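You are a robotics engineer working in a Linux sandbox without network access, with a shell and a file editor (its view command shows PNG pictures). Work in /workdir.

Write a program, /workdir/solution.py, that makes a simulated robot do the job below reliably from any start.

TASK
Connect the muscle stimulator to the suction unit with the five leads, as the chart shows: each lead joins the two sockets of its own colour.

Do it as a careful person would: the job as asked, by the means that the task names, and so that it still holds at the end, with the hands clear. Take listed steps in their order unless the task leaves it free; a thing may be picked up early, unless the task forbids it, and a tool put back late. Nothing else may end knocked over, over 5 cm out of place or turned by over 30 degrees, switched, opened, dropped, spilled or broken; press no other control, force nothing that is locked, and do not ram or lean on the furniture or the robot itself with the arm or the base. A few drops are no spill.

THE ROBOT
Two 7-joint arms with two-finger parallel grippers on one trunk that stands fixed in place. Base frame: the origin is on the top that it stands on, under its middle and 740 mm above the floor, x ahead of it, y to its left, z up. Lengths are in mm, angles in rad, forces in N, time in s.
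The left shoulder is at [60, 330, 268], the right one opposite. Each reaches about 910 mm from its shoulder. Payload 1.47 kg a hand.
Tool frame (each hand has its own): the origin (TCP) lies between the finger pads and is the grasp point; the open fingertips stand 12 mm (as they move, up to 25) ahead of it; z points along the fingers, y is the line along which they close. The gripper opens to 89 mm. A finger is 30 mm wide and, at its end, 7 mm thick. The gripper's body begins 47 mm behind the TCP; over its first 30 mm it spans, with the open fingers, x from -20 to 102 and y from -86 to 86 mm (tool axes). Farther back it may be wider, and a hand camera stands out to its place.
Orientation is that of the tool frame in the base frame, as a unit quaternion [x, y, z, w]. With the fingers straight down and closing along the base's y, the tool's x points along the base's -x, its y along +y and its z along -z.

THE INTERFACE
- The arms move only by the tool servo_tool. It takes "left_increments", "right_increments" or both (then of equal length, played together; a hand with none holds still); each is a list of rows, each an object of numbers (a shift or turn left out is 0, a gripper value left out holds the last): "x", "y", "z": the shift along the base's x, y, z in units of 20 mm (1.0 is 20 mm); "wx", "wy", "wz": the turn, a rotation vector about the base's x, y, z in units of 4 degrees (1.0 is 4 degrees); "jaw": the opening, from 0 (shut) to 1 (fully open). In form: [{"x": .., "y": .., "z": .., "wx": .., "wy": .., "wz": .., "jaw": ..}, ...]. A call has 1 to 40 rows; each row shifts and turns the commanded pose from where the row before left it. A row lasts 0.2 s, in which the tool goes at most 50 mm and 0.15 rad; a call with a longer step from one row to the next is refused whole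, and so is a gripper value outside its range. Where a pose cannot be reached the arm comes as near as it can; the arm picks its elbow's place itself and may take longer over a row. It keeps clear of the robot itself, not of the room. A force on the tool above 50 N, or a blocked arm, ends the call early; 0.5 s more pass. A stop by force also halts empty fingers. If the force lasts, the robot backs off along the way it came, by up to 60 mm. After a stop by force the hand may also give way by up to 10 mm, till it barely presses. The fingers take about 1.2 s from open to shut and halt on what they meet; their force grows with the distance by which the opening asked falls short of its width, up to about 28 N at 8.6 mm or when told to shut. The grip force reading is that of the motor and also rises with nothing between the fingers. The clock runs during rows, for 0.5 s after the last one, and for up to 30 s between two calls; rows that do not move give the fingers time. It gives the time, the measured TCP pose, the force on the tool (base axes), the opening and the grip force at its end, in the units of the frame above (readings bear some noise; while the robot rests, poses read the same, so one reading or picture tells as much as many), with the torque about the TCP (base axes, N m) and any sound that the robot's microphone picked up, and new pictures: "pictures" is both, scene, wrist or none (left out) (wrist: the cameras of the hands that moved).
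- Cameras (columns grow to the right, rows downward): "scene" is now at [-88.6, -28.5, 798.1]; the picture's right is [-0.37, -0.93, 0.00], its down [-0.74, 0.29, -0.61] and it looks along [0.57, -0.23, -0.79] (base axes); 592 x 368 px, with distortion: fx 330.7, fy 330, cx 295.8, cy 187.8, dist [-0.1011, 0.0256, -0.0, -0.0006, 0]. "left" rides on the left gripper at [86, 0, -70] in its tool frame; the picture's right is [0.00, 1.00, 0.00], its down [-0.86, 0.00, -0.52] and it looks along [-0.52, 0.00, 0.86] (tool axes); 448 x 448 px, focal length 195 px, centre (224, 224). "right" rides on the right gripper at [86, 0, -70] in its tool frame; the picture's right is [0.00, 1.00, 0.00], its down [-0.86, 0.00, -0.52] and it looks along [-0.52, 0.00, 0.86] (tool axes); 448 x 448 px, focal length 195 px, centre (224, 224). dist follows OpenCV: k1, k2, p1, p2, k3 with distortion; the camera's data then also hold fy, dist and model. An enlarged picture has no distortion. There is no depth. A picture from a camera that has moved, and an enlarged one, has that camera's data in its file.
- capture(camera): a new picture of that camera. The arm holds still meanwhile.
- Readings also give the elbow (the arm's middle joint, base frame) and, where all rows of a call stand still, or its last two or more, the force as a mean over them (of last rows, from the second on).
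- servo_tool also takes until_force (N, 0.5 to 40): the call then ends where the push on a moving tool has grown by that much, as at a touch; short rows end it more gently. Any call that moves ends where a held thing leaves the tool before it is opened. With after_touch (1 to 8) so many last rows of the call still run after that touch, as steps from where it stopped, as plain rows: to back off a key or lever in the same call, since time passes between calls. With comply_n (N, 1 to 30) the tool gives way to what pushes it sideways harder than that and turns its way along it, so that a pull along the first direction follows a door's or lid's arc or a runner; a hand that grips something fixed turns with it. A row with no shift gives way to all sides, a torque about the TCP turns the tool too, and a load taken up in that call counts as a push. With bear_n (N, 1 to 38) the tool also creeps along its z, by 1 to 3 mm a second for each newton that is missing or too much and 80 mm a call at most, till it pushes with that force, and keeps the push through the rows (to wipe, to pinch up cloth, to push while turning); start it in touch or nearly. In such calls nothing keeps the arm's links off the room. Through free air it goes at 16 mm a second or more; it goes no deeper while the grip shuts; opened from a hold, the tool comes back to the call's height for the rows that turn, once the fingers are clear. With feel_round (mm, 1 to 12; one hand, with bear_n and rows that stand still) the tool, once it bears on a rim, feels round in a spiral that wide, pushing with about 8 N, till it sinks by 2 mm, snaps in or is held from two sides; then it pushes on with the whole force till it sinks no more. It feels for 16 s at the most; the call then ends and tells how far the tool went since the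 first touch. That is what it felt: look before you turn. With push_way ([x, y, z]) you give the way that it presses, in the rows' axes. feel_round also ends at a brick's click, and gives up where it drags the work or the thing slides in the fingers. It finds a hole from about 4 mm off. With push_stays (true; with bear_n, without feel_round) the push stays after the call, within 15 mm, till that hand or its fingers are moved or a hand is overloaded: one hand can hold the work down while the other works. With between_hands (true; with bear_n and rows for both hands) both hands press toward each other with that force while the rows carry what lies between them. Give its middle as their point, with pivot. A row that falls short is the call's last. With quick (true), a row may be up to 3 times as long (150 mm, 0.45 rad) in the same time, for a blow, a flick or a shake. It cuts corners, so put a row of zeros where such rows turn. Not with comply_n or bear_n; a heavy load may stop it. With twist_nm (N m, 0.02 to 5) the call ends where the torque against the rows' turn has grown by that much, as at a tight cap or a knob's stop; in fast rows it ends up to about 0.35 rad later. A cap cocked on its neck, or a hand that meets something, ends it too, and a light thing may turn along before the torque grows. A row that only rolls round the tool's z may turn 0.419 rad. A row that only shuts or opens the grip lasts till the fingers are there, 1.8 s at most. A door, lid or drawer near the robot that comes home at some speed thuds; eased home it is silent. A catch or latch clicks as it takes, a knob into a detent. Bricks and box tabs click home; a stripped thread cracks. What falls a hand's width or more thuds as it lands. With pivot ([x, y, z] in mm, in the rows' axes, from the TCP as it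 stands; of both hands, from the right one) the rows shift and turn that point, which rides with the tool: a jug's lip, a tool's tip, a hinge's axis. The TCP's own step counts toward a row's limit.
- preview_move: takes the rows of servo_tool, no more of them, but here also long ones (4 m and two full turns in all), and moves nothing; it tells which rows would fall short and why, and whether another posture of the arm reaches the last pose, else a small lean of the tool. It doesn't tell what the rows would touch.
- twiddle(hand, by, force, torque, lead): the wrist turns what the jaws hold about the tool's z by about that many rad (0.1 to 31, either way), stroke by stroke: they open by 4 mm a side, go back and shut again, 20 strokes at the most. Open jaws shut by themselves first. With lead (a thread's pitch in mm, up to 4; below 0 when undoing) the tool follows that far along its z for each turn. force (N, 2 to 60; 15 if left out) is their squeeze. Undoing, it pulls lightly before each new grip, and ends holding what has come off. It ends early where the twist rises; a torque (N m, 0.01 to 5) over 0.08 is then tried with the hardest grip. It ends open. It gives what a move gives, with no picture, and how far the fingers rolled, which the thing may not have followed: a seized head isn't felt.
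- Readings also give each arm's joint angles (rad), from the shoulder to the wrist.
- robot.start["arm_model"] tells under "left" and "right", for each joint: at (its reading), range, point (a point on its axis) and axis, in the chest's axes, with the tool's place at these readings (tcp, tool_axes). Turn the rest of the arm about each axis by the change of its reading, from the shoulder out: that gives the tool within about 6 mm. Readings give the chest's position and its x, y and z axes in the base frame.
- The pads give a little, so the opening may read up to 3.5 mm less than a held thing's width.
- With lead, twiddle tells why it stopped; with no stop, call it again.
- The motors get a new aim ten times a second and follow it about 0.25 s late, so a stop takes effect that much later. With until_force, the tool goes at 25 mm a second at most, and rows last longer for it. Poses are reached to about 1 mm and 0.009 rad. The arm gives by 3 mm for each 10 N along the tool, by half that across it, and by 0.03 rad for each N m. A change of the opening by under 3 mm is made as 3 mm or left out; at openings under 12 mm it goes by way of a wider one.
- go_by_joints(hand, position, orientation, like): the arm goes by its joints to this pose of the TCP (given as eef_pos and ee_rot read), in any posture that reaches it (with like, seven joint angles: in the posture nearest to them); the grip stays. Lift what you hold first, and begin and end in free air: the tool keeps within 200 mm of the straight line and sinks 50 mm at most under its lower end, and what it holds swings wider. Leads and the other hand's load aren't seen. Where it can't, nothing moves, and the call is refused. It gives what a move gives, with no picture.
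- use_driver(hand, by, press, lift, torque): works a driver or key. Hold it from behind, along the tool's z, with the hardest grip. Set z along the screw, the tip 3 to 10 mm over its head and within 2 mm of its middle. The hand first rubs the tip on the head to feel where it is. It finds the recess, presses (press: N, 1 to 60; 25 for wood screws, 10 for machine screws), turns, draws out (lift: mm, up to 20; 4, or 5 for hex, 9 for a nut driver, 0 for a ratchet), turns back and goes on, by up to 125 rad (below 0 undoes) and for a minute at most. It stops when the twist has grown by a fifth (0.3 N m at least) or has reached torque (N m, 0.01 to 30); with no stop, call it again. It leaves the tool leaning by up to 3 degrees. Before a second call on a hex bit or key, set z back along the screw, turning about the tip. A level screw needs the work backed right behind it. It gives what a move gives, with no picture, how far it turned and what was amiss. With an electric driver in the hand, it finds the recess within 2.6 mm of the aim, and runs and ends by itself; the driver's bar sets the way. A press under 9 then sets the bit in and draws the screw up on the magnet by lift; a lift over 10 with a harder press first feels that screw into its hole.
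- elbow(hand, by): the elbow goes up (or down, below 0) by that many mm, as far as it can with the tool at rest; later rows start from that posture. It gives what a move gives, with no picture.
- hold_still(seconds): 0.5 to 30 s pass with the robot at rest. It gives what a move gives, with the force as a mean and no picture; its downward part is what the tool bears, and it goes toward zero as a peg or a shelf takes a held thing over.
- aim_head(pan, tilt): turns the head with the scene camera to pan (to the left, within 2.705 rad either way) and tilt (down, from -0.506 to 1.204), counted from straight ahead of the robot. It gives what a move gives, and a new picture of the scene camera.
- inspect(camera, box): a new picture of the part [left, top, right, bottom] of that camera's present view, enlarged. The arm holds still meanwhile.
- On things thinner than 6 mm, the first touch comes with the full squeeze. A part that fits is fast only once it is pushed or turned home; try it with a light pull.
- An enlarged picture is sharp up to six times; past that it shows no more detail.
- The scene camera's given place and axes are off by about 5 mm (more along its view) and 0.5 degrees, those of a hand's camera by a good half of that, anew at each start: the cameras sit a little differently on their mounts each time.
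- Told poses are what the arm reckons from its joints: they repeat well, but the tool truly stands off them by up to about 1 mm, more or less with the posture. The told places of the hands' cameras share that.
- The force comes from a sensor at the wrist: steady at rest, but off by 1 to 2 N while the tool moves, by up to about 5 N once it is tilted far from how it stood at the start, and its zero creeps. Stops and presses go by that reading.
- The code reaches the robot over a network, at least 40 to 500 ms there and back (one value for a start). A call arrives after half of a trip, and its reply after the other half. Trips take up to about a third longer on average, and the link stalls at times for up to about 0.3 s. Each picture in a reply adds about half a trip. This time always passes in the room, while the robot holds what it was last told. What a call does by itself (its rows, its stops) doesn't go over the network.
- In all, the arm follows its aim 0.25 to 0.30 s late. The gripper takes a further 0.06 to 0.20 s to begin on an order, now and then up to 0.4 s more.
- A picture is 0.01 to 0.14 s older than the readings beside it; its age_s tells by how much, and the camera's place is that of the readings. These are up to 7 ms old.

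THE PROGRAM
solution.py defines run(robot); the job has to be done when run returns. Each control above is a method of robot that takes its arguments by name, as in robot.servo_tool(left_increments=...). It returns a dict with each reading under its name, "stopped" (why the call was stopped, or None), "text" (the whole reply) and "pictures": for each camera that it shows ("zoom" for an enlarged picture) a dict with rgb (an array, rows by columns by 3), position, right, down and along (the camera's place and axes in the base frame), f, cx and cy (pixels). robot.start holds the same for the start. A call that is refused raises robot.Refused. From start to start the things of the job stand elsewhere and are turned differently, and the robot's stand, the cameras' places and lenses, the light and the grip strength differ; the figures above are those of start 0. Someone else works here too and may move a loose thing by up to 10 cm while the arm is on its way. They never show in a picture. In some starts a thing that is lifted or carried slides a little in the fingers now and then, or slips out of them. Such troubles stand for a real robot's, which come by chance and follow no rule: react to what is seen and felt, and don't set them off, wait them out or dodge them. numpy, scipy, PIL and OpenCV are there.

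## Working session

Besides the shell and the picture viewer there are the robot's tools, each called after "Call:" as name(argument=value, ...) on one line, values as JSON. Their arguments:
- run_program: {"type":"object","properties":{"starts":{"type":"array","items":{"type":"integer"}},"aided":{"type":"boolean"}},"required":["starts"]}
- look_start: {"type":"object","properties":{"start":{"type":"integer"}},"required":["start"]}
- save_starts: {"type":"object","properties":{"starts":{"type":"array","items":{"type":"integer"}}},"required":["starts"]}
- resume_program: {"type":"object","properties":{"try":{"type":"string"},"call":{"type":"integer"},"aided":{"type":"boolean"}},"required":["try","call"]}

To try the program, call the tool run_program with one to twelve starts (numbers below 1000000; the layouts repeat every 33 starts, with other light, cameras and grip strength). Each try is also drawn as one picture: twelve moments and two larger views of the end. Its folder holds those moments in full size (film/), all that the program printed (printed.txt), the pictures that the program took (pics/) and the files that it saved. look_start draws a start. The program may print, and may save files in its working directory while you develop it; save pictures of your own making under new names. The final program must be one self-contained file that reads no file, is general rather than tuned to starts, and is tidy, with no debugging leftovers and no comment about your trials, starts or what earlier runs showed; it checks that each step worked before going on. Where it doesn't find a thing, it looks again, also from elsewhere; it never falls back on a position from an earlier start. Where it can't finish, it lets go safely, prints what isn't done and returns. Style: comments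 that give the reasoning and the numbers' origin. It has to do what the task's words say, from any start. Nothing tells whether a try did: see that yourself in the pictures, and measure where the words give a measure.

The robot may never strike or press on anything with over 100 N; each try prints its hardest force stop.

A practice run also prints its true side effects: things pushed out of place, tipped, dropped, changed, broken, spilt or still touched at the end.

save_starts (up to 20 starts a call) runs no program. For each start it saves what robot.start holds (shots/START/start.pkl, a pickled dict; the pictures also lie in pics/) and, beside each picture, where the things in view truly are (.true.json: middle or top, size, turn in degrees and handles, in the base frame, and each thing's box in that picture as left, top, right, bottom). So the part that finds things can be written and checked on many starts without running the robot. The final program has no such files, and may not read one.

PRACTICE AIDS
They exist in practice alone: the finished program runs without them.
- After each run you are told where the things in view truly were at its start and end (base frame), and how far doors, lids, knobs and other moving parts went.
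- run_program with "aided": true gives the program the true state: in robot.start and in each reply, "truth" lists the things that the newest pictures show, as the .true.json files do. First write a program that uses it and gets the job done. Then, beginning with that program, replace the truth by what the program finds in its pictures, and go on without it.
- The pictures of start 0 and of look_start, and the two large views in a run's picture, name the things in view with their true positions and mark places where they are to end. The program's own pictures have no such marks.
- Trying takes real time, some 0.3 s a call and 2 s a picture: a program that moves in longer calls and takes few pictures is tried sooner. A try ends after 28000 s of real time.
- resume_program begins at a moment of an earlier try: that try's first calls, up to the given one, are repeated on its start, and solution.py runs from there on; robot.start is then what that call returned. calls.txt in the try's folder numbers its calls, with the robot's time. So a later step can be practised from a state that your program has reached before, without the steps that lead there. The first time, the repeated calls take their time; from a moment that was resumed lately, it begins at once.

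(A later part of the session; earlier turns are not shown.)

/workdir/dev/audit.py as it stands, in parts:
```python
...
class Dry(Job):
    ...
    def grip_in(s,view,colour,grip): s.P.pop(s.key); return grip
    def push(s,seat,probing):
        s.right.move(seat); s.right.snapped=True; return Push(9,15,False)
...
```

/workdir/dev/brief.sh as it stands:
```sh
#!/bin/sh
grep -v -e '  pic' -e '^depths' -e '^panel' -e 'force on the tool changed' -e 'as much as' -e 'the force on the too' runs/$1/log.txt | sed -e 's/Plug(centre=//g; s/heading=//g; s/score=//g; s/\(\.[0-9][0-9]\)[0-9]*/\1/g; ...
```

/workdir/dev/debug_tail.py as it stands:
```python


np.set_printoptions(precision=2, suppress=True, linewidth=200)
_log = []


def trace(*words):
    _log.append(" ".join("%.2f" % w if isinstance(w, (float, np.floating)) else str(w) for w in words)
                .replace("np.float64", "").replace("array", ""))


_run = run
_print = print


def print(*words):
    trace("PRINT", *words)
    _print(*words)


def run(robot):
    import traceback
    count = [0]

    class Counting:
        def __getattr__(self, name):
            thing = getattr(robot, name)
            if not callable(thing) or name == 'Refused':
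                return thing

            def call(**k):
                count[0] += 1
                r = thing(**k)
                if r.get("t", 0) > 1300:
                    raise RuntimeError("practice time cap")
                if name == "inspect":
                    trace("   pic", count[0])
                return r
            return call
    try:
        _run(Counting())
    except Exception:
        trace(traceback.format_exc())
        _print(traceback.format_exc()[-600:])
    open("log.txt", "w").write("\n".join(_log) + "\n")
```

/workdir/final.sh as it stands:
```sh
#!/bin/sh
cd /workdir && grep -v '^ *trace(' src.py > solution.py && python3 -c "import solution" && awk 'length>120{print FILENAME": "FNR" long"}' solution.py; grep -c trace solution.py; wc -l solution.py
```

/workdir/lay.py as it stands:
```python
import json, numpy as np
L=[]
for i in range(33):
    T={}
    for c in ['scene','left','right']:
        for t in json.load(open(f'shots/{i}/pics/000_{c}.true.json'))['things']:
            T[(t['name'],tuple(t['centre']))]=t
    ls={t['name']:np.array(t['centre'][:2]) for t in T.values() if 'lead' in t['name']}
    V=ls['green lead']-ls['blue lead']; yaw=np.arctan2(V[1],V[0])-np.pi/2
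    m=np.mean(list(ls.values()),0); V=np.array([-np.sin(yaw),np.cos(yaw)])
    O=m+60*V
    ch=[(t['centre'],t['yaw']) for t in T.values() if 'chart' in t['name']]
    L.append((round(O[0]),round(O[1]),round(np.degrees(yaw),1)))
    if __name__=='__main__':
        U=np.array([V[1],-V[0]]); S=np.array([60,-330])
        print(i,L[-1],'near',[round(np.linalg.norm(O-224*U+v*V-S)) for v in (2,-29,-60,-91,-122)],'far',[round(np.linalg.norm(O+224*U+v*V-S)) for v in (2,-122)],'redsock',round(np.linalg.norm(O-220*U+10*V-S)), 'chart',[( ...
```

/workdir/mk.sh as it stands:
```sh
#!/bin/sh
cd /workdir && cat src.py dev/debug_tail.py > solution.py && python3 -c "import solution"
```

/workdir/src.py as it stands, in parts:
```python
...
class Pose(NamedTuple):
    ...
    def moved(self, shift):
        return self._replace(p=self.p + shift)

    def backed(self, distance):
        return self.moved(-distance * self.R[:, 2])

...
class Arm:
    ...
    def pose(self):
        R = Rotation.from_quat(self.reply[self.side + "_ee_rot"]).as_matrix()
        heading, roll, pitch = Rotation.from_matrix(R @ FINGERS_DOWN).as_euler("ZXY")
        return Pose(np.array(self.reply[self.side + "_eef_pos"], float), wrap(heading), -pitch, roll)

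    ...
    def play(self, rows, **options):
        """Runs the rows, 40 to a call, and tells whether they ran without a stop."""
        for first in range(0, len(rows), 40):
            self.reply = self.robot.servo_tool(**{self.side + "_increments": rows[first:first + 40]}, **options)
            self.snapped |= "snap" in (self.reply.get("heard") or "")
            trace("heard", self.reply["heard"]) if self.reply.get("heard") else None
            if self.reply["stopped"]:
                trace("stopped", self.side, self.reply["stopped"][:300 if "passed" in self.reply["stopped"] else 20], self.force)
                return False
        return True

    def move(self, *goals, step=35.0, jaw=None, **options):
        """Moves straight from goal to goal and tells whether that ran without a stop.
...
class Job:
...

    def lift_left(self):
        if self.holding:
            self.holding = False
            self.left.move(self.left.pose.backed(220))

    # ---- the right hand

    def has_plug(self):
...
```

Call:
run_program(starts=[1019,1052,1085,1024,1025,1028,1042,1026,1029,1036,1050,1055])

```text
start 1019: the program ran to its end; ended at 656 s after 370 calls; force stops 0; side effects: none; picture: runs/040_start1019/film.png
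truly, at the start (base frame, mm): red lead middle [635.0, -368.0, 13.0]; red plug middle [448.0, -499.0, 17.0], turned 126.0 degrees; red plug middle [823.0, -236.0, 17.0], turned 126.0 degrees; yellow lead middle [600.0, -317.0, 13.0]; yellow plug middle [413.0, -448.0, 17.0], turned 125.0 degrees; blue lead middle [654.0, -393.0, 13.0]; blue plug middle [466.0, -524.0, 17.0], turned -59.0 degrees; blue plug middle [841.0, -262.0, 17.0], turned -56.0 degrees; green lead middle [582.0, -291.0, 13.0]; green plug middle [395.0, -423.0, 17.0], turned 125.0 degrees; black lead middle [617.0, -342.0, 13.0]; black plug middle [430.0, -474.0, 17.0], turned -86.0 degrees; black plug middle [805.0, -211.0, 17.0], turned -56.0 degrees; wiring chart middle [387.0, -21.0, 133.0], turned 15.0 degrees; muscle stimulator middle [425.0, -294.0, 59.0], turned 35.0 degrees; suction unit middle [638.0, -145.0, 59.0], turned 35.0 degrees
truly, at the end (base frame, mm): red lead middle [577.0, -391.0, 34.0]; red plug middle [396.0, -405.0, 50.0], turned 36.0 degrees; red plug middle [645.0, -231.0, 50.0], turned 13.0 degrees; yellow lead middle [592.0, -383.0, 28.0]; yellow plug middle [432.0, -381.0, 50.0], turned -152.0 degrees; yellow plug middle [609.0, -255.0, 50.0], turned 34.0 degrees; blue lead middle [642.0, -343.0, 28.0]; blue plug middle [468.0, -354.0, 50.0], turned 165.0 degrees; blue plug middle [717.0, -180.0, 50.0], turned 29.0 degrees; green lead middle [634.0, -347.0, 27.0]; green plug middle [504.0, -330.0, 50.0], turned -155.0 degrees; green plug middle [681.0, -205.0, 50.0], turned 36.0 degrees; black lead middle [691.0, -320.0, 30.0]; black plug middle [540.0, -304.0, 50.0], turned -163.0 degrees; black plug middle [753.0, -155.0, 50.0], turned 34.0 degrees; muscle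 stimulator middle [428.0, -298.0, 59.0], turned 35.0 degrees
Setback: the right arm was stopped on its way.
Setback: the right arm was stopped on its way.
All ten plugs are home.

start 1052: the program ran to its end; ended at 546 s after 344 calls; force stops 0; side effects: none; picture: runs/040_start1052/film.png
truly, at the start (base frame, mm): red lead middle [635.0, -368.0, 13.0]; red plug middle [448.0, -499.0, 17.0], turned 126.0 degrees; red plug middle [823.0, -237.0, 17.0], turned 126.0 degrees; yellow lead middle [600.0, -318.0, 13.0]; yellow plug middle [413.0, -448.0, 17.0], turned 125.0 degrees; yellow plug middle [787.0, -186.0, 17.0], turned -56.0 degrees; blue lead middle [654.0, -394.0, 13.0]; blue plug middle [466.0, -525.0, 17.0], turned -59.0 degrees; blue plug middle [841.0, -262.0, 17.0], turned -56.0 degrees; green lead middle [582.0, -292.0, 13.0]; green plug middle [395.0, -423.0, 17.0], turned 125.0 degrees; black lead middle [617.0, -342.0, 13.0]; black plug middle [430.0, -474.0, 17.0], turned -86.0 degrees; black plug middle [805.0, -211.0, 17.0], turned -56.0 degrees; muscle stimulator middle [425.0, -294.0, 59.0], turned 35.0 degrees
truly, at the end (base frame, mm): red lead middle [577.0, -386.0, 34.0]; red plug middle [395.0, -404.0, 50.0], turned 35.0 degrees; red plug middle [644.0, -230.0, 50.0], turned -135.0 degrees; yellow lead middle [600.0, -372.0, 29.0]; yellow plug middle [432.0, -380.0, 50.0], turned 41.0 degrees; yellow plug middle [609.0, -256.0, 50.0], turned 36.0 degrees; blue lead middle [636.0, -346.0, 30.0]; blue plug middle [467.0, -354.0, 50.0], turned 140.0 degrees; green lead middle [626.0, -346.0, 28.0]; green plug middle [503.0, -329.0, 50.0], turned -147.0 degrees; green plug middle [680.0, -205.0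, 50.0], turned 36.0 degrees; black lead middle [691.0, -319.0, 30.0]; black plug middle [539.0, -304.0, 50.0], turned -163.0 degrees; muscle stimulator middle [427.0, -297.0, 59.0], turned 35.0 degrees; electrotherapy board middle [585.0, -296.0, 5.0], turned 35.0 degrees; wiring chart middle [387.0, -21.0, 133.0], turned 15.0 degrees
All ten plugs are home.

start 1085: the program ran to its end; ended at 666 s after 359 calls; force stops 0; side effects: none; picture: runs/040_start1085/film.png
truly, at the start (base frame, mm): red lead middle [635.0, -368.0, 13.0]; red plug middle [448.0, -499.0, 17.0], turned 126.0 degrees; red plug middle [823.0, -237.0, 17.0], turned 126.0 degrees; yellow lead middle [600.0, -318.0, 13.0]; yellow plug middle [413.0, -448.0, 17.0], turned 125.0 degrees; yellow plug middle [787.0, -186.0, 17.0], turned -56.0 degrees; blue lead middle [654.0, -394.0, 13.0]; blue plug middle [466.0, -525.0, 17.0], turned -59.0 degrees; blue plug middle [841.0, -262.0, 17.0], turned -56.0 degrees; green lead middle [582.0, -292.0, 13.0]; green plug middle [395.0, -423.0, 17.0], turned 125.0 degrees; green plug middle [770.0, -161.0, 17.0], turned -55.0 degrees; black lead middle [617.0, -342.0, 13.0]; black plug middle [430.0, -474.0, 17.0], turned -86.0 degrees; black plug middle [805.0, -211.0, 17.0], turned -56.0 degrees; wiring chart middle [387.0, -21.0, 133.0], turned 15.0 degrees
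truly, at the end (base frame, mm): red lead middle [578.0, -388.0, 33.0]; red plug middle [396.0, -406.0, 50.0], turned 36.0 degrees; red plug middle [646.0, -232.0, 50.0], turned 18.0 degrees; yellow lead middle [599.0, -371.0, 29.0]; yellow plug middle [432.0, -380.0, 50.0], turned -149.0 degrees; yellow plug middle [609.0, -256.0, 50.0], turned -138.0 degrees; blue lead middle [640.0, -344.0, 29.0]; blue plug middle [469.0, -356.0, 49.0], turned 92.0 degrees; blue plug middle [717.0, -181.0, 50.0], turned 32.0 degrees; green lead middle [631.0, -348.0, 28.0]; green plug middle [504.0, -331.0, 50.0], turned -155.0 degrees; green plug middle [681.0, -206.0, 50.0], turned 35.0 degrees; black lead middle [691.0, -321.0, 30.0]; black plug middle [540.0, -305.0, 50.0], turned -180.0 degrees; black plug middle [753.0, -156.0, 50.0], turned 34.0 degrees; muscle stimulator middle [428.0, -298.0, 59.0], turned 35.0 degrees
Setback: the right arm was stopped on its way.
All ten plugs are home.

start 1024: the program ran to its end; ended at 607 s after 349 calls; force stops 0; side effects: none; picture: runs/040_start1024/film.png
truly, at the start (base frame, mm): red lead middle [403.0, -416.0, 13.0]; red plug middle [177.0, -381.0, 17.0], turned 82.0 degrees; red plug middle [629.0, -452.0, 17.0], turned 82.0 degrees; yellow lead middle [413.0, -355.0, 13.0]; yellow plug middle [187.0, -319.0, 17.0], turned 81.0 degrees; yellow plug middle [639.0, -391.0, 17.0], turned -100.0 degrees; blue lead middle [399.0, -447.0, 13.0]; blue plug middle [173.0, -411.0, 17.0], turned -103.0 degrees; blue plug middle [624.0, -483.0, 17.0], turned -100.0 degrees; green lead middle [418.0, -324.0, 13.0]; green plug middle [192.0, -289.0, 17.0], turned 81.0 degrees; green plug middle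 [644.0, -360.0, 17.0], turned -99.0 degrees; black lead middle [408.0, -385.0, 13.0]; black plug middle [182.0, -350.0, 17.0], turned -130.0 degrees; black plug middle [634.0, -421.0, 17.0], turned -100.0 degrees; wiring chart middle [440.0, 7.0, 133.0], turned -14.0 degrees
truly, at the end (base frame, mm): red lead middle [349.0, -391.0, 33.0]; red plug middle [210.0, -276.0, 50.0], turned 166.0 degrees; red plug middle [510.0, -325.0, 50.0], turned -42.0 degrees; yellow lead middle [366.0, -399.0, 27.0]; yellow plug middle [253.0, -282.0, 50.0], turned 169.0 degrees; yellow plug middle [467.0, -317.0, 50.0], turned 175.0 degrees; blue lead middle [428.0, -403.0, 28.0]; blue plug middle [297.0, -289.0, 50.0], turned 163.0 degrees; blue plug middle [597.0, -338.0, 50.0], turned -21.0 degrees; green lead middle [422.0, -401.0, 26.0]; green plug middle [339.0, -297.0, 50.0], turned 12.0 degrees; green plug middle [554.0, -331.0, 50.0], turned -6.0 degrees; black lead middle [478.0, -417.0, 30.0]; black plug middle [383.0, -304.0, 50.0], turned 147.0 degrees; black plug middle [640.0, -344.0, 50.0], turned -10.0 degrees; muscle stimulator middle [308.0, -221.0, 59.0], turned -9.0 degrees
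All ten plugs are home.

start 1025: the program ran to its end; ended at 637 s after 362 calls; force stops 0; side effects: none; picture: runs/040_start1025/film.png
truly, at the start (base frame, mm): red lead middle [425.0, -411.0, 13.0]; red plug middle [198.0, -383.0, 17.0], turned 83.0 degrees; red plug middle [652.0, -440.0, 17.0], turned 84.0 degrees; yellow lead middle [432.0, -350.0, 13.0]; yellow plug middle [206.0, -321.0, 17.0], turned 83.0 degrees; yellow plug middle [660.0, -378.0, 17.0], turned -98.0 degrees; blue lead middle [421.0, -442.0, 13.0]; blue plug middle [194.0, -413.0, 17.0], turned 85.0 degrees; blue plug middle [648.0, -471.0, 17.0], turned -98.0 degrees; green lead middle [437.0, -319.0, 13.0]; green plug middle [210.0, -290.0, 17.0], turned 83.0 degrees; green plug middle [663.0, -348.0, 17.0], turned -97.0 degrees; black lead middle [428.0, -380.0, 13.0]; black plug middle [202.0, -352.0, 17.0], turned 87.0 degrees; black plug middle [656.0, -409.0, 17.0], turned -98.0 degrees; wiring chart middle [433.0, 13.0, 133.0], turned -17.0 degrees
truly, at the end (base frame, mm): red lead middle [369.0, -388.0, 35.0]; red plug middle [227.0, -278.0, 51.0], turned -134.0 degrees; red plug middle [528.0, -316.0, 50.0], turned -15.0 degrees; yellow lead middle [392.0, -395.0, 29.0]; yellow plug middle [270.0, -284.0, 50.0], turned 167.0 degrees; yellow plug middle [485.0, -311.0, 50.0], turned -9.0 degrees; blue lead middle [448.0, -397.0, 27.0]; blue plug middle [314.0, -290.0, 50.0], turned 69.0 degrees; blue plug middle [616.0, -327.0, 50.0], turned -13.0 degrees; green lead middle [439.0, -393.0, 26.0]; green plug middle [358.0, -294.0, 50.0], turned 139.0 degrees; green plug middle [573.0, -322.0, 50.0], turned -6.0 degrees; black lead middle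 [496.0, -408.0, 30.0]; black plug middle [401.0, -300.0, 50.0], turned 89.0 degrees; black plug middle [659.0, -333.0, 50.0], turned -8.0 degrees; muscle stimulator middle [323.0, -220.0, 59.0], turned -7.0 degrees
All ten plugs are home.

start 1028: the program ran to its end; ended at 629 s after 369 calls; force stops 0; side effects: none; picture: runs/040_start1028/film.png
truly, at the start (base frame, mm): red lead middle [405.0, -477.0, 13.0]; red plug middle [178.0, -447.0, 17.0], turned 83.0 degrees; red plug middle [632.0, -506.0, 17.0], turned 84.0 degrees; yellow lead middle [413.0, -415.0, 13.0]; yellow plug middle [186.0, -385.0, 17.0], turned 83.0 degrees; yellow plug middle [640.0, -445.0, 17.0], turned -99.0 degrees; blue lead middle [401.0, -508.0, 13.0]; blue plug middle [174.0, -477.0, 17.0], turned 85.0 degrees; blue plug middle [628.0, -537.0, 17.0], turned -99.0 degrees; green lead middle [417.0, -384.0, 13.0]; green plug middle [190.0, -354.0, 17.0], turned 83.0 degrees; black lead middle [409.0, -445.0, 13.0]; black plug middle [182.0, -416.0, 17.0], turned 86.0 degrees; black plug middle [636.0, -476.0, 17.0], turned -98.0 degrees; wiring chart middle [479.0, -113.0, 133.0], turned -10.0 degrees; muscle stimulator middle [300.0, -280.0, 59.0], turned -8.0 degrees
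truly, at the end (base frame, mm): red lead middle [350.0, -454.0, 34.0]; red plug middle [209.0, -342.0, 51.0], turned -149.0 degrees; red plug middle [509.0, -381.0, 50.0], turned -85.0 degrees; yellow lead middle [366.0, -460.0, 27.0]; yellow plug middle [251.0, -347.0, 50.0], turned 164.0 degrees; yellow plug middle [466.0, -376.0, 50.0], turned -10.0 degrees; blue lead middle [428.0, -462.0, 28.0]; blue plug middle [295.0, -353.0, 50.0], turned 125.0 degrees; blue plug middle [596.0, -393.0, 50.0], turned -14.0 degrees; green lead middle [419.0, -460.0, 26.0]; green plug middle [338.0, -359.0, 50.0], turned 155.0 degrees; green plug middle [553.0, -387.0, 50.0], turned -6.0 degrees; black lead middle [481.0, -477.0, 30.0]; black plug middle [382.0, -365.0, 50.0], turned 145.0 degrees; black plug middle [640.0, -399.0, 50.0], turned -8.0 degrees; muscle stimulator middle [304.0, -284.0, 59.0], turned -8.0 degrees
All ten plugs are home.

start 1042: the program ran to its end; ended at 542 s after 344 calls; force stops 0; side effects: none; picture: runs/040_start1042/film.png
truly, at the start (base frame, mm): red lead middle [413.0, -304.0, 13.0]; red plug middle [184.0, -309.0, 17.0], turned 92.0 degrees; red plug middle [642.0, -299.0, 17.0], turned 92.0 degrees; yellow lead middle [411.0, -242.0, 13.0]; yellow plug middle [183.0, -247.0, 17.0], turned 92.0 degrees; yellow plug middle [640.0, -237.0, 17.0], turned -90.0 degrees; blue lead middle [414.0, -335.0, 13.0]; blue plug middle [185.0, -340.0, 17.0], turned -93.0 degrees; blue plug middle [642.0, -330.0, 17.0], turned -90.0 degrees; green lead middle [411.0, -211.0, 13.0]; green plug middle [182.0, -216.0, 17.0], turned 92.0 degrees; green plug middle [640.0, -206.0, 17.0], turned -89.0 degrees; black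 lead middle [412.0, -272.0, 13.0]; black plug middle [184.0, -278.0, 17.0], turned -120.0 degrees; black plug middle [641.0, -268.0, 17.0], turned -90.0 degrees; wiring chart middle [388.0, 103.0, 133.0], turned -13.0 degrees
truly, at the end (base frame, mm): red lead middle [355.0, -286.0, 33.0]; red plug middle [196.0, -200.0, 50.0], turned -176.0 degrees; red plug middle [500.0, -193.0, 50.0], turned -159.0 degrees; yellow lead middle [382.0, -286.0, 28.0]; yellow plug middle [240.0, -199.0, 50.0], turned 178.0 degrees; yellow plug middle [457.0, -195.0, 50.0], turned -172.0 degrees; blue lead middle [427.0, -285.0, 27.0]; blue plug middle [284.0, -199.0, 49.0], turned 158.0 degrees; blue plug middle [588.0, -192.0, 50.0], turned -4.0 degrees; green lead middle [417.0, -280.0, 26.0]; green plug middle [327.0, -197.0, 50.0], turned 5.0 degrees; green plug middle [544.0, -192.0, 50.0], turned 2.0 degrees; black lead middle [488.0, -293.0, 30.0]; black plug middle [372.0, -197.0, 50.0], turned 106.0 degrees; black plug middle [632.0, -190.0, 50.0], turned 1.0 degrees; muscle stimulator middle [283.0, -128.0, 59.0], turned 1.0 degrees
All ten plugs are home.

start 1026: the program ran to its end; ended at 622 s after 341 calls; force stops 0; side effects: none; picture: runs/040_start1026/film.png
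truly, at the start (base frame, mm): red lead middle [452.0, -433.0, 13.0]; red plug middle [223.0, -434.0, 17.0], turned 91.0 degrees; red plug middle [681.0, -432.0, 17.0], turned 91.0 degrees; yellow lead middle [451.0, -371.0, 13.0]; yellow plug middle [223.0, -372.0, 17.0], turned 91.0 degrees; yellow plug middle [680.0, -370.0, 17.0], turned -91.0 degrees; blue lead middle [452.0, -464.0, 13.0]; blue plug middle [223.0, -464.0, 17.0], turned -94.0 degrees; blue plug middle [681.0, -463.0, 17.0], turned -91.0 degrees; green lead middle [452.0, -340.0, 13.0]; green plug middle [223.0, -341.0, 17.0], turned 91.0 degrees; green plug middle [680.0, -339.0, 17.0], turned -90.0 degrees; black lead middle [451.0, -401.0, 13.0]; black plug middle [223.0, -402.0, 17.0], turned -121.0 degrees; black plug middle [681.0, -401.0, 17.0], turned -91.0 degrees; wiring chart middle [487.0, -58.0, 133.0], turned -1.0 degrees
truly, at the end (base frame, mm): red lead middle [394.0, -418.0, 34.0]; red plug middle [237.0, -327.0, 50.0], turned 173.0 degrees; red plug middle [541.0, -325.0, 50.0], turned -169.0 degrees; yellow lead middle [413.0, -421.0, 27.0]; yellow plug middle [281.0, -327.0, 50.0], turned 172.0 degrees; yellow plug middle [498.0, -326.0, 50.0], turned -1.0 degrees; blue lead middle [474.0, -417.0, 28.0]; blue plug middle [325.0, -327.0, 50.0], turned 53.0 degrees; blue plug middle [629.0, -325.0, 50.0], turned -2.0 degrees; green lead middle [466.0, -414.0, 27.0]; green plug middle [369.0, -326.0, 50.0], turned 9.0 degrees; green plug middle [586.0, -326.0, 50.0], turned 3.0 degrees; black lead middle [526.0, -424.0, 30.0]; black plug middle [413.0, -326.0, 50.0], turned 162.0 degrees; black plug middle [673.0, -325.0, 50.0], turned -1.0 degrees; muscle stimulator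 middle [325.0, -257.0, 59.0], turned 0.0 degrees
All ten plugs are home.

start 1029: the program ran to its end; ended at 643 s after 346 calls; force stops 0; side effects: none; picture: runs/040_start1029/film.png
truly, at the start (base frame, mm): red lead middle [550.0, -359.0, 13.0]; red plug middle [328.0, -415.0, 17.0], turned 105.0 degrees; yellow lead middle [534.0, -299.0, 13.0]; yellow plug middle [313.0, -355.0, 17.0], turned 105.0 degrees; yellow plug middle [756.0, -242.0, 17.0], turned -77.0 degrees; blue lead middle [558.0, -389.0, 13.0]; blue plug middle [336.0, -445.0, 17.0], turned 106.0 degrees; blue plug middle [779.0, -332.0, 17.0], turned -77.0 degrees; green lead middle [527.0, -268.0, 13.0]; green plug middle [305.0, -325.0, 17.0], turned 105.0 degrees; black lead middle [542.0, -328.0, 13.0]; black plug middle [320.0, -385.0, 17.0], turned 108.0 degrees; black plug middle [764.0, -272.0, 17.0], turned -77.0 degrees; wiring chart middle [406.0, 16.0, 133.0], turned 8.0 degrees; muscle stimulator middle [379.0, -215.0, 59.0], turned 14.0 degrees; electrotherapy board middle [527.0, -270.0, 5.0], turned 14.0 degrees
truly, at the end (base frame, mm): red lead middle [488.0, -359.0, 33.0]; red plug middle [315.0, -308.0, 50.0], turned 15.0 degrees; red plug middle [610.0, -234.0, 50.0], turned -133.0 degrees; yellow lead middle [517.0, -355.0, 30.0]; yellow plug middle [358.0, -298.0, 50.0], turned 31.0 degrees; yellow plug middle [567.0, -244.0, 50.0], turned 14.0 degrees; blue lead middle [566.0, -339.0, 28.0]; blue plug middle [400.0, -286.0, 50.0], turned 23.0 degrees; green lead middle [556.0, -337.0, 27.0]; green plug middle [442.0, -277.0, 50.0], turned 51.0 degrees; green plug middle [653.0, -223.0, 50.0], turned 15.0 degrees; black lead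 middle [613.0, -332.0, 31.0]; black plug middle [485.0, -265.0, 50.0], turned 20.0 degrees; black plug middle [738.0, -201.0, 50.0], turned 13.0 degrees; muscle stimulator middle [383.0, -219.0, 59.0], turned 14.0 degrees; electrotherapy board middle [531.0, -274.0, 5.0], turned 14.0 degrees
All ten plugs are home.

start 1036: the program ran to its end; ended at 547 s after 346 calls; force stops 0; side effects: none; picture: runs/040_start1036/film.png
truly, at the start (base frame, mm): red lead middle [418.0, -398.0, 13.0]; red plug middle [191.0, -375.0, 17.0], turned 85.0 degrees; red plug middle [646.0, -420.0, 17.0], turned 85.0 degrees; yellow lead middle [424.0, -336.0, 13.0]; yellow plug middle [197.0, -314.0, 17.0], turned 85.0 degrees; yellow plug middle [652.0, -359.0, 17.0], turned -97.0 degrees; blue lead middle [416.0, -429.0, 13.0]; blue plug middle [188.0, -406.0, 17.0], turned -100.0 degrees; blue plug middle [643.0, -451.0, 17.0], turned -96.0 degrees; green lead middle [428.0, -305.0, 13.0]; green plug middle [200.0, -283.0, 17.0], turned 85.0 degrees; green plug middle [655.0, -328.0, 17.0], turned -96.0 degrees; black lead middle [421.0, -366.0, 13.0]; black plug middle [194.0, -344.0, 17.0], turned -127.0 degrees; black plug middle [649.0, -390.0, 17.0], turned -97.0 degrees; wiring chart middle [460.0, -25.0, 133.0], turned -10.0 degrees
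truly, at the end (base frame, mm): red lead middle [363.0, -375.0, 33.0]; red plug middle [216.0, -269.0, 50.0], turned 171.0 degrees; red plug middle [519.0, -299.0, 50.0], turned -176.0 degrees; yellow lead middle [384.0, -381.0, 28.0]; yellow plug middle [260.0, -273.0, 50.0], turned 172.0 degrees; yellow plug middle [475.0, -294.0, 50.0], turned -8.0 degrees; blue lead middle [441.0, -382.0, 29.0]; blue plug middle [304.0, -278.0, 50.0], turned 117.0 degrees; blue plug middle [606.0, -308.0, 50.0], turned -9.0 degrees; green lead middle [433.0, -379.0, 27.0]; green plug middle [347.0, -282.0, 50.0], turned -1.0 degrees; green plug middle [563.0, -303.0, 50.0], turned -3.0 degrees; black lead middle [493.0, -395.0, 30.0]; black plug middle [391.0, -286.0, 50.0], turned 13.0 degrees; black plug middle [650.0, -312.0, 50.0], turned -6.0 degrees; muscle stimulator middle [311.0, -208.0, 59.0], turned -6.0 degrees
All ten plugs are home.

start 1050: the program ran to its end; ended at 608 s after 395 calls; force stops 0; side effects: none; picture: runs/040_start1050/film.png
truly, at the start (base frame, mm): red lead middle [426.0, -376.0, 13.0]; red plug middle [197.0, -379.0, 17.0], turned 91.0 degrees; red plug middle [654.0, -372.0, 17.0], turned 92.0 degrees; yellow lead middle [424.0, -314.0, 13.0]; yellow plug middle [196.0, -318.0, 17.0], turned 91.0 degrees; yellow plug middle [653.0, -310.0, 17.0], turned -90.0 degrees; blue lead middle [426.0, -407.0, 13.0]; blue plug middle [197.0, -410.0, 17.0], turned -94.0 degrees; blue plug middle [655.0, -403.0, 17.0], turned -90.0 degrees; green lead middle [424.0, -283.0, 13.0]; green plug middle [195.0, -287.0, 17.0], turned 91.0 degrees; green plug middle [653.0, -279.0, 17.0], turned -89.0 degrees; black lead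 middle [425.0, -344.0, 13.0]; black plug middle [196.0, -348.0, 17.0], turned -120.0 degrees; black plug middle [654.0, -341.0, 17.0], turned -91.0 degrees; wiring chart middle [378.0, -1.0, 133.0], turned 1.0 degrees
truly, at the end (base frame, mm): red lead middle [371.0, -358.0, 33.0]; red plug middle [210.0, -272.0, 50.0], turned 177.0 degrees; red plug middle [514.0, -268.0, 50.0], turned -14.0 degrees; yellow lead middle [396.0, -359.0, 29.0]; yellow plug middle [254.0, -271.0, 50.0], turned 176.0 degrees; yellow plug middle [471.0, -268.0, 50.0], turned 0.0 degrees; blue lead middle [446.0, -357.0, 30.0]; blue plug middle [298.0, -270.0, 50.0], turned 173.0 degrees; blue plug middle [602.0, -266.0, 50.0], turned -2.0 degrees; green lead middle [434.0, -355.0, 28.0]; green plug middle [342.0, -270.0, 50.0], turned 17.0 degrees; green plug middle [558.0, -266.0, 50.0], turned 1.0 degrees; black lead middle [501.0, -366.0, 29.0]; black plug middle [386.0, -270.0, 50.0], turned 171.0 degrees; black plug middle [646.0, -265.0, 49.0], turned 0.0 degrees; muscle stimulator middle [297.0, -201.0, 59.0], turned 1.0 degrees
All ten plugs are home.

start 1055: the program ran to its end; ended at 560 s after 355 calls; force stops 0; side effects: none; picture: runs/040_start1055/film.png
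truly, at the start (base frame, mm): red lead middle [510.0, -198.0, 13.0]; red plug middle [289.0, -257.0, 17.0], turned 105.0 degrees; red plug middle [731.0, -139.0, 17.0], turned 106.0 degrees; yellow lead middle [494.0, -139.0, 13.0]; yellow plug middle [273.0, -197.0, 17.0], turned 105.0 degrees; yellow plug middle [715.0, -80.0, 17.0], turned -76.0 degrees; blue lead middle [519.0, -229.0, 13.0]; blue plug middle [297.0, -287.0, 17.0], turned 107.0 degrees; blue plug middle [739.0, -169.0, 17.0], turned -76.0 degrees; green lead middle [486.0, -108.0, 13.0]; green plug middle [265.0, -167.0, 17.0], turned 105.0 degrees; green plug middle [707.0, -50.0, 17.0], turned -75.0 degrees; black lead middle [502.0, -168.0, 13.0]; black plug middle [281.0, -227.0, 17.0], turned 109.0 degrees; black plug middle [723.0, -109.0, 17.0], turned -76.0 degrees; wiring chart middle [443.0, 179.0, 133.0], turned 15.0 degrees
truly, at the end (base frame, mm): red lead middle [452.0, -194.0, 34.0]; red plug middle [275.0, -148.0, 50.0], turned 16.0 degrees; red plug middle [569.0, -71.0, 50.0], turned 3.0 degrees; yellow lead middle [476.0, -187.0, 29.0]; yellow plug middle [317.0, -137.0, 50.0], turned 71.0 degrees; yellow plug middle [527.0, -82.0, 50.0], turned 15.0 degrees; blue lead middle [521.0, -175.0, 30.0]; blue plug middle [360.0, -126.0, 50.0], turned -176.0 degrees; blue plug middle [654.0, -48.0, 50.0], turned 11.0 degrees; green lead middle [507.0, -173.0, 28.0]; green plug middle [402.0, -115.0, 50.0], turned -167.0 degrees; green plug middle [612.0, -59.0, 50.0], turned 15.0 degrees; black lead middle [580.0, -170.0, 30.0]; black plug middle [445.0, -104.0, 50.0], turned 160.0 degrees; black plug middle [696.0, -37.0, 50.0], turned 14.0 degrees; muscle stimulator middle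 [342.0, -59.0, 59.0], turned 15.0 degrees
All ten plugs are home.
```

```bash
cd /workdir; for r in 1019 1085; do echo "#### $r"; dev/brief.sh 040_start$r 220 | grep -v ' press' | grep -B12 -A2 PRINT.Setback; done; dev/brief.sh 040_start1019 200 | head -12; grep -n "stopped right" runs/040_*/log.txt | sed 's/runs.040_start//; s/.log.txt//' | cut -c1-100
```

```text
#### 1019
shut 13.70 27.80 [ 0. -0.4 0.8]
hold [ 366.82 -285.58 120.89] [ 34.69 0. -20. ]
stopped left stopped in row 19 (l [-0.6 0.5 0.6]
touch [ 1.08 -1.62 -1.59]
held [-8.4 15.4 31.4] [ 1.28 -2.92 -1.89] [ 0.79 0.68 0.4 1.58 -0.51 0.6 -1.09]
in hand [ 0.06 -0.11 -0.47] 2.88 0.67
socket [ 0.19 -1.29] 0.93
seat [124.69 -0.36 0. ]
heard snap
push True 8.37 11.54 [ 0.9 -1. -0.5]
== plug_in 1 yellow 298.90
stopped right stopped in row 11 (l [-0.5 0.2 -1.1]
PRINT Setback: the right arm was stopped on its way.
== plug_in 1 yellow 309.90
swing refused right [0.03 0.79 0.16 0.98 0. 1.35 1.11]
--
stopped left stopped in row 18 (l [-0.8 1.1 0.5]
touch [ 0.73 -1.85 -1.49]
held [-9.5 17.1 32.2] [ 0.73 -2.75 -1.69] [ 0.62 0.66 0.43 1.62 -0.46 0.57 -1.26]
in hand [-0.54 -0.19 -0.58] 2.91 0.73
socket [ 0.04 -0.68] 0.93
seat [124.94 -0.11 0. ]
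heard snap
push True 8.21 15.98 [ 1.1 -0.6 -0.8]
== plug_in 1 green 465.10
swing right [ 0.16 0.73 -0.04 1.07 0.07 1.26 1.08]
occupied {0, 1, 3}
stopped right stopped in row 11 (l [-0.4 0.1 0.1]
PRINT Setback: the right arm was stopped on its way.
== plug_in 1 green 479.60
swing right [0.14 0.73 0.01 1.07 0.04 1.26 1.09]
#### 1085
touch [ 0.63 -2.01 -1.49]
held [-5.3 17.1 33.4] [ 1.03 -3.91 -1.69] [ 0.79 0.68 0.4 1.58 -0.52 0.61 -1.08]
in hand [ 0.14 -0.06 0.03] -1.38 0.66
socket [-0.18 -2.34] 0.88
seat [124.73 -0.22 0. ]
heard snap
push True 10.13 11.94 [ 0.1 -2.4 0.5]
== plug_in 1 yellow 301.80
swing refused right [0.07 0.78 0.09 0.98 0.05 1.35 1.08]
swing refused right [0.07 0.77 0.09 1. 0.06 1.33 1.09]
occupied {0, 3}
stopped right stopped in row 10 (l [-0.3 0.6 -0.2]
PRINT Setback: the right arm was stopped on its way.
== plug_in 1 yellow 318.80
swing refused right [-0.04 0.74 0.32 1.07 -0.2 1.27 1.2 ]
swing left [ 0.32 -0.44 -0.17 1.96 -0.07 1.61 -2.19]
swing right [-0.54 -0.18 0.07 1.73 0.24 1.72 1.03]
rough [(([502.83, 212.55, 0.19]), ([0., 0., 0.]), (0.0)), (([233.3 , 142.14, 0.26]), ([ 9.24, -24.96, -0.48]), (0.00)), (([ 454.83, -344.23, 0.61]), ([ 1.13, 0.32, -0. ]), (0.22))]
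calibrate [-2.39 2.05 2.32] 1.00
swing right [-0.35 -0.05 0.18 2.14 0.08 1.11 0.75]
unit [(([ 457.68, -339.9 , 0.61]), [0, 1, 3, 2, 4], (0.57))]
swing right [0.1 0.64 0. 1.19 0.08 1.36 1.04]
unit [(([ 670.94, -190.5 , 0.61]), [1, 0, 2, 3, 4], (0.56))]
swing right [-0.22 -0.11 0. 2.21 0.07 1.11 0.71]
occupied set()
lanes {0: (125.50), 1: (63.72), 3: (156.20), 2: (32.92), 4: (94.70)}
== plug_in 0 blue 32.00
1019:174:stopped right stopped in row 11 (l [-0.5  0.2 -1.1]
1019:265:stopped right stopped in row 11 (l [-0.4  0.1  0.1]
1025:227:stopped right stopped in row 10 (r [-0.3  0.1  0.7]
1028:226:stopped right stopped in row 10 (r [0.6 1.4 1.7]
1029:227:stopped right stopped in row 10 (r [-0.6  0.8  1.6]
1036:227:stopped right stopped in row 10 (r [-0.5  0.8 -0.4]
1042:223:stopped right stopped in row 10 (r [0.3 0.  0.7]
1055:229:stopped right stopped in row 10 (r [ 0.6  0.3 -0.4]
1085:176:stopped right stopped in row 10 (l [-0.3  0.6 -0.2]
```

```bash
cd /workdir && awk '$2>295 && $2<322 || $2>463 && $2<490' runs/040_start1019/calls.txt | tr '\n' ';'; dev/brief.sh 040_start1019 220 | grep -v ' press' | grep -A9 PRINT.Setback; cat > solution.py <<'E'
def run(robot):
    print(robot.start["text"][:1200])
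    robot.capture(camera="scene")
E
```

```text
164 295.9 s servo_tool;165 297.5 s servo_tool;166 298.9 s servo_tool;167 301.3 s servo_tool;168 302.9 s servo_tool;169 306.1 s servo_tool;170 307.3 s servo_tool;171 308.7 s servo_tool;172 309.9 s servo_tool;173 311.1 s servo_tool;174 312.9 s servo_tool;175 314.3 s servo_tool;176 314.6 s inspect;177 318.9 s servo_tool;178 319.1 s inspect;179 321.1 s servo_tool;257 463.7 s servo_tool;258 465.1 s servo_tool;259 467.6 s servo_tool;260 469.2 s servo_tool;261 471.4 s go_by_joints;262 472.4 s servo_tool;263 472.7 s inspect;264 475.8 s servo_tool;265 477.0 s servo_tool;266 478.4 s servo_tool;267 479.6 s servo_tool;268 480.8 s servo_tool;269 482.8 s go_by_joints;270 483.8 s servo_tool;271 484.1 s inspect;272 488.5 s servo_tool;273 488.8 s inspect;PRINT Setback: the right arm was stopped on its way.
== plug_in 1 yellow 309.90
swing refused right [0.03 0.79 0.16 0.98 0. 1.35 1.11]
swing refused right [0.03 0.78 0.16 0.98 0. 1.35 1.1 ]
occupied {0, 3}
plug [ 773.72 -199.21] 40.02 0.76 near [(([ 772.92, -199.67]), (40.0), (0.87))]
others [([22., 30.]), ([ -3., -38.])]
grasp [39.83 10. 0. ] 18.50 True
down [-0.25 -0.37 0.79] [-0.6 0. 0.8]
shut 13.70 27.50 [-0.6 0.1 0.5]
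--
PRINT Setback: the right arm was stopped on its way.
== plug_in 1 green 479.60
swing right [0.14 0.73 0.01 1.07 0.04 1.26 1.09]
occupied {0, 1, 3}
plug [ 784.1 -201.71] 37.50 0.80 near [(([ 783.11, -202.52]), (37.0), (0.82))]
others [([ -5., -29.])]
grasp [37.46 5. -4. ] 18.50 True
down [-0.04 -0.01 1.47] [-0.5 0.2 0.3]
shut 14.10 28.00 [-0.4 0.4 0.4]
hold [ 616.44 -112.22 120.89] [ 35.1 0. -20. ]
```

Call:
resume_program(try="040_start1019", call=169)

```text
start 1019: the program ran to its end; ended at 307 s after 1 calls; force stops 0; side effects: none; picture: runs/041_start1019/film.png
truly, at the start (base frame, mm): red lead middle [635.0, -368.0, 13.0]; red plug middle [448.0, -499.0, 17.0], turned 126.0 degrees; red plug middle [823.0, -236.0, 17.0], turned 126.0 degrees; yellow lead middle [600.0, -317.0, 13.0]; yellow plug middle [413.0, -448.0, 17.0], turned 125.0 degrees; blue lead middle [654.0, -393.0, 13.0]; blue plug middle [466.0, -524.0, 17.0], turned -59.0 degrees; blue plug middle [841.0, -262.0, 17.0], turned -56.0 degrees; green lead middle [582.0, -291.0, 13.0]; green plug middle [395.0, -423.0, 17.0], turned 125.0 degrees; black lead middle [617.0, -342.0, 13.0]; black plug middle [430.0, -474.0, 17.0], turned -86.0 degrees; black plug middle [805.0, -211.0, 17.0], turned -56.0 degrees; wiring chart middle [387.0, -21.0, 133.0], turned 15.0 degrees; muscle stimulator middle [425.0, -294.0, 59.0], turned 35.0 degrees; suction unit middle [638.0, -145.0, 59.0], turned 35.0 degrees
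truly, at the end (base frame, mm): red lead middle [645.0, -389.0, 20.0]; red plug middle [475.0, -487.0, 17.0], turned 112.0 degrees; red plug middle [643.0, -229.0, 50.0], turned 25.0 degrees; yellow lead middle [607.0, -347.0, 20.0]; yellow plug middle [773.0, -199.0, 17.0], turned -50.0 degrees; blue lead middle [642.0, -341.0, 28.0]; blue plug middle [715.0, -179.0, 49.0], turned 28.0 degrees; green lead middle [582.0, -292.0, 13.0]; green plug middle [771.0, -162.0, 17.0], turned 125.0 degrees; black lead middle [639.0, -349.0, 27.0]; black plug middle [538.0, -302.0, 50.0], turned -146.0 degrees; black plug middle [796.0, -229.0, 17.0], turned -53.0 degrees; suction unit middle [640.0, -147.0, 59.0], turned 35.0 degrees; electrotherapy board middle [585.0, -295.0, 5.0], turned 35.0 degrees; muscle stimulator middle [427.0, -296.0, 59.0], turned 35.0 degrees; wiring chart middle [387.0, -21.0, 133.0], turned 15.0 degrees
t: 306.0
left_eef_pos: [322.1, -221.4, 298.5]
left_ee_rot: [-0.293, 0.94, -0.165, 0.05]
left_contact_force: [-0.6, 0.4, 0.0]
left_ft_torque: [-0.05, -0.09, 0.0]
left_width: 0.0
left_grip_force: 21.1
left_joint angles: [0.627, 0.225, 0.576, 1.714, -0.241, 0.908, -1.25]
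left_elbow: [130.9, 242.8, 544.0]
right_eef_pos: [730.5, -223.3, 209.7]
right_ee_rot: [0.886, -0.46, -0.02, -0.059]
right_contact_force: [0.1, 0.0, 0.5]
right_ft_torque: [-0.01, 0.02, 0.01]
right_width: 17.8
right_grip_force: 0.0
right_joint angles: [0.07, 0.78, 0.087, 0.977, 0.058, 1.349, 1.079]
right_elbow: [303.0, -308.1, 439.0]
right joints allow a turn about the tool's z of: [0.0, -4.363]
chest position: [0.2, 0.1, 268.0]
chest axes: [[1.0, 0.0, 0.0], [0.0, 1.0, 0.0], [0.0, 0.0, 1.0]]
head pan, tilt: [-0.311, 0.876]
```

```bash
cd /workdir && cp dev/final_v8.py solution.py; ls runs | tail -2; ls runs/041_start1019/pics
```

```text
040_start1085
041_start1019
205_scene.json
205_scene.png
```

```bash
cd /workdir && python3 -c "
from PIL import Image
Image.open('runs/041_start1019/pics/205_scene.png').resize((1184,736)).save('v/a.png')"; cat > solution.py <<'E'
def run(robot):
    print(robot.start["stopped"])
E
```

```text
(no output)
```

Call:
resume_program(try="040_start1019", call=169)

```text
start 1019: the program ran to its end; ended at 306 s after 0 calls; force stops 0; side effects: none; picture: runs/042_start1019/film.png
truly, at the start (base frame, mm): red lead middle [635.0, -368.0, 13.0]; red plug middle [448.0, -499.0, 17.0], turned 126.0 degrees; red plug middle [823.0, -236.0, 17.0], turned 126.0 degrees; yellow lead middle [600.0, -317.0, 13.0]; yellow plug middle [413.0, -448.0, 17.0], turned 125.0 degrees; blue lead middle [654.0, -393.0, 13.0]; blue plug middle [466.0, -524.0, 17.0], turned -59.0 degrees; blue plug middle [841.0, -262.0, 17.0], turned -56.0 degrees; green lead middle [582.0, -291.0, 13.0]; green plug middle [395.0, -423.0, 17.0], turned 125.0 degrees; black lead middle [617.0, -342.0, 13.0]; black plug middle [430.0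, -474.0, 17.0], turned -86.0 degrees; black plug middle [805.0, -211.0, 17.0], turned -56.0 degrees; wiring chart middle [387.0, -21.0, 133.0], turned 15.0 degrees; muscle stimulator middle [425.0, -294.0, 59.0], turned 35.0 degrees; suction unit middle [638.0, -145.0, 59.0], turned 35.0 degrees
truly, at the end (base frame, mm): red lead middle [645.0, -389.0, 20.0]; red plug middle [475.0, -487.0, 17.0], turned 112.0 degrees; red plug middle [643.0, -229.0, 50.0], turned 25.0 degrees; yellow lead middle [607.0, -347.0, 20.0]; yellow plug middle [773.0, -199.0, 17.0], turned -50.0 degrees; blue lead middle [642.0, -341.0, 28.0]; blue plug middle [715.0, -179.0, 49.0], turned 28.0 degrees; green lead middle [582.0, -292.0, 13.0]; green plug middle [771.0, -162.0, 17.0], turned 125.0 degrees; black lead middle [639.0, -349.0, 27.0]; black plug middle [538.0, -302.0, 50.0], turned -146.0 degrees; black plug middle [796.0, -229.0, 17.0], turned -53.0 degrees; suction unit middle [640.0, -147.0, 59.0], turned 35.0 degrees; electrotherapy board middle [585.0, -295.0, 5.0], turned 35.0 degrees; muscle stimulator middle [427.0, -296.0, 59.0], turned 35.0 degrees; wiring chart middle [387.0, -21.0, 133.0], turned 15.0 degrees
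None
```

View /workdir/v/a.png

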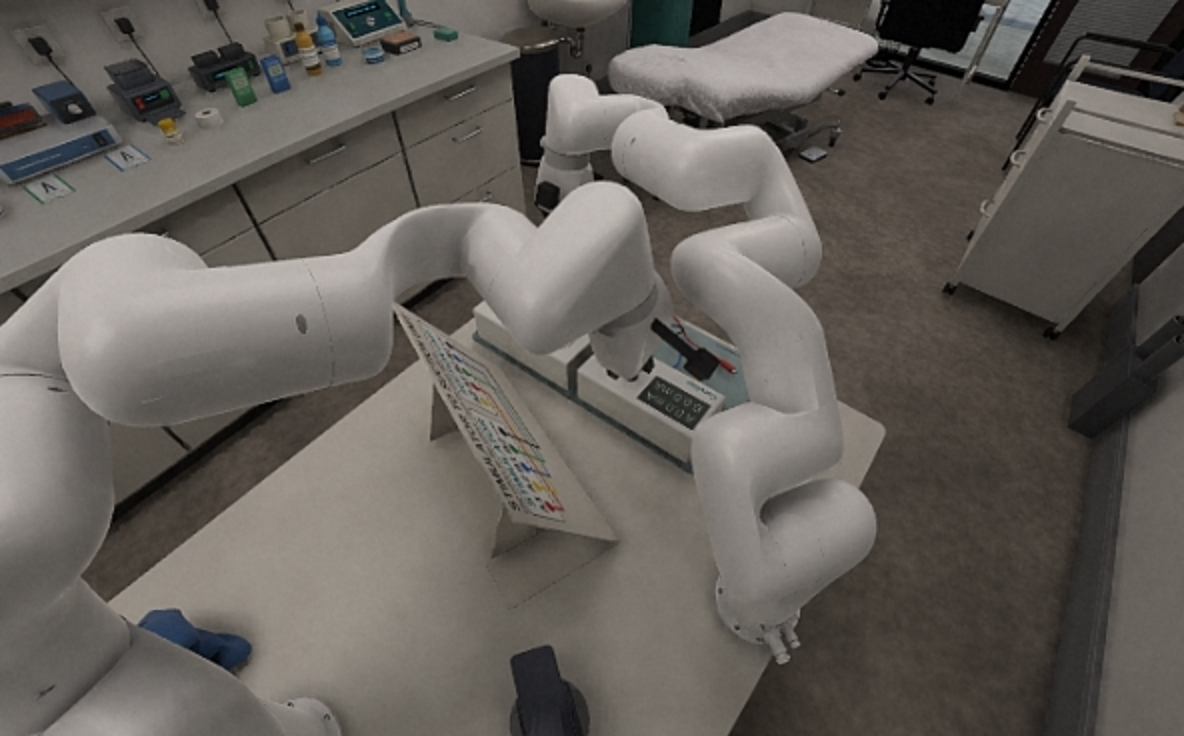

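Call:
resume_program(try="040_start1019", call=168)

```text
start 1019: the program ran to its end; ended at 303 s after 0 calls; force stops 0; side effects: none; picture: runs/043_start1019/film.png
truly, at the start (base frame, mm): red lead middle [635.0, -368.0, 13.0]; red plug middle [448.0, -499.0, 17.0], turned 126.0 degrees; red plug middle [823.0, -236.0, 17.0], turned 126.0 degrees; yellow lead middle [600.0, -317.0, 13.0]; yellow plug middle [413.0, -448.0, 17.0], turned 125.0 degrees; blue lead middle [654.0, -393.0, 13.0]; blue plug middle [466.0, -524.0, 17.0], turned -59.0 degrees; blue plug middle [841.0, -262.0, 17.0], turned -56.0 degrees; green lead middle [582.0, -291.0, 13.0]; green plug middle [395.0, -423.0, 17.0], turned 125.0 degrees; black lead middle [617.0, -342.0, 13.0]; black plug middle [430.0, -474.0, 17.0], turned -86.0 degrees; black plug middle [805.0, -211.0, 17.0], turned -56.0 degrees; wiring chart middle [387.0, -21.0, 133.0], turned 15.0 degrees; muscle stimulator middle [425.0, -294.0, 59.0], turned 35.0 degrees; suction unit middle [638.0, -145.0, 59.0], turned 35.0 degrees
truly, at the end (base frame, mm): red lead middle [645.0, -389.0, 20.0]; red plug middle [475.0, -487.0, 17.0], turned 112.0 degrees; red plug middle [643.0, -229.0, 50.0], turned 25.0 degrees; yellow lead middle [607.0, -347.0, 20.0]; yellow plug middle [431.0, -379.0, 50.0], turned -146.0 degrees; blue lead middle [642.0, -341.0, 28.0]; blue plug middle [467.0, -353.0, 50.0], turned 180.0 degrees; blue plug middle [715.0, -179.0, 49.0], turned 28.0 degrees; green lead middle [582.0, -292.0, 13.0]; green plug middle [396.0, -424.0, 17.0], turned -55.0 degrees; black lead middle [639.0, -349.0, 27.0]; black plug middle [538.0, -302.0, 50.0], turned -146.0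 degrees; black plug middle [796.0, -229.0, 17.0], turned -53.0 degrees; muscle stimulator middle [427.0, -296.0, 59.0], turned 35.0 degrees; electrotherapy board middle [585.0, -295.0, 5.0], turned 35.0 degrees; wiring chart middle [387.0, -21.0, 133.0], turned 15.0 degrees
None
```

```bash
cd /workdir && python3 - <<'E'
s=open('src.py').read()
def rep(a,b):
    global s
    assert s.count(a)==1,(s.count(a),a)
    s=s.replace(a,b)
rep('''    def lift_left(self):
        if self.holding:
            self.holding = False
            self.left.move(self.left.pose.backed(220))
''','''    def lift_left(self):
        """Lifts the left hand off a unit, and draws it an arm's width to its own side to let the right elbow pass."""
        if self.holding:
            self.holding = False
            above = self.left.pose.backed(220)
            self.left.move(above, above.moved(np.array([0, 130, 70])))
''')
rep('''[:300 if "passed" in self.reply["stopped"] else 20]''','''[:300 if "passed" in self.reply["stopped"] or self.side == "right" else 20]''')
open('src.py','w').write(s)
E
./final.sh; python3 dev/audit.py 0 5 19 29 32 2>&1 | cut -c1-400; grep -c "swing refused" runs/040_*/log.txt | tr '\n' ' '
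```

```text
0
1150 solution.py
Traceback (most recent call last):
  File "/workdir/dev/audit.py", line 61, in <module>
    job.plug_in(unit,c)
    ~~~~~~~~~~~^^^^^^^^
  File "/workdir/src.py", line 1095, in plug_in
    socket = self.retake(unit, colour) if colour in unit.occupied else self.bring(view, unit, colour)
                                                                       ~~~~~~~~~~^^^^^^^^^^^^^^^^^^^^
  File "/workdir/src.py", line 1056, in bring
    return self.insert(grip, unit, colour)
           ~~~~~~~~~~~^^^^^^^^^^^^^^^^^^^^
  File "/workdir/src.py", line 1036, in insert
    pushed = self.push(aim, zero, probing=True)
TypeError: Dry.push() got multiple values for argument 'probing'
runs/040_start1019/log.txt:4 runs/040_start1024/log.txt:0 runs/040_start1025/log.txt:0 runs/040_start1026/log.txt:0 runs/040_start1028/log.txt:0 runs/040_start1029/log.txt:0 runs/040_start1036/log.txt:0 runs/040_start1042/log.txt:0 runs/040_start1050/log.txt:0 runs/040_start1052/log.txt:4 runs/040_start1055/log.txt:0 runs/040_start1085/log.txt:6 
```

```bash
cd /workdir && sed -i 's/def push(s,seat,probing)/def push(s,seat,zero,probing)/' dev/audit.py && python3 dev/audit.py 0 5 19 29 32 2>&1 | cut -c1-400; cp solution.py dev/final_v9.py; cp src.py dev/src_v9.py; ./mk.sh
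```

```text
0 (472, -207, np.float64(7.8)) fK lift_left l x3 622..627
5 (417, -386, np.float64(-7.4)) fR hold l x1 624..624; fR lift_left l x1 623..623
19 (411, -213, np.float64(1.4)) nB bring r x2 171..171; nY bring r x4 167..170; nR bring r x3 168..172; nR grip HIT x2 0..0
29 (583, -293, np.float64(35.2)) fB look_closely r x10 623..630; fB bring r x13 624..630; fR look_closely r x6 623..626; lay look_closely r x17 626..630; nG overview r x2 629..629; fK overview r x2 624..624
32 (486, -111, np.float64(15.3)) lay look_closely r x1 622..622; nG overview r x4 625..630
```

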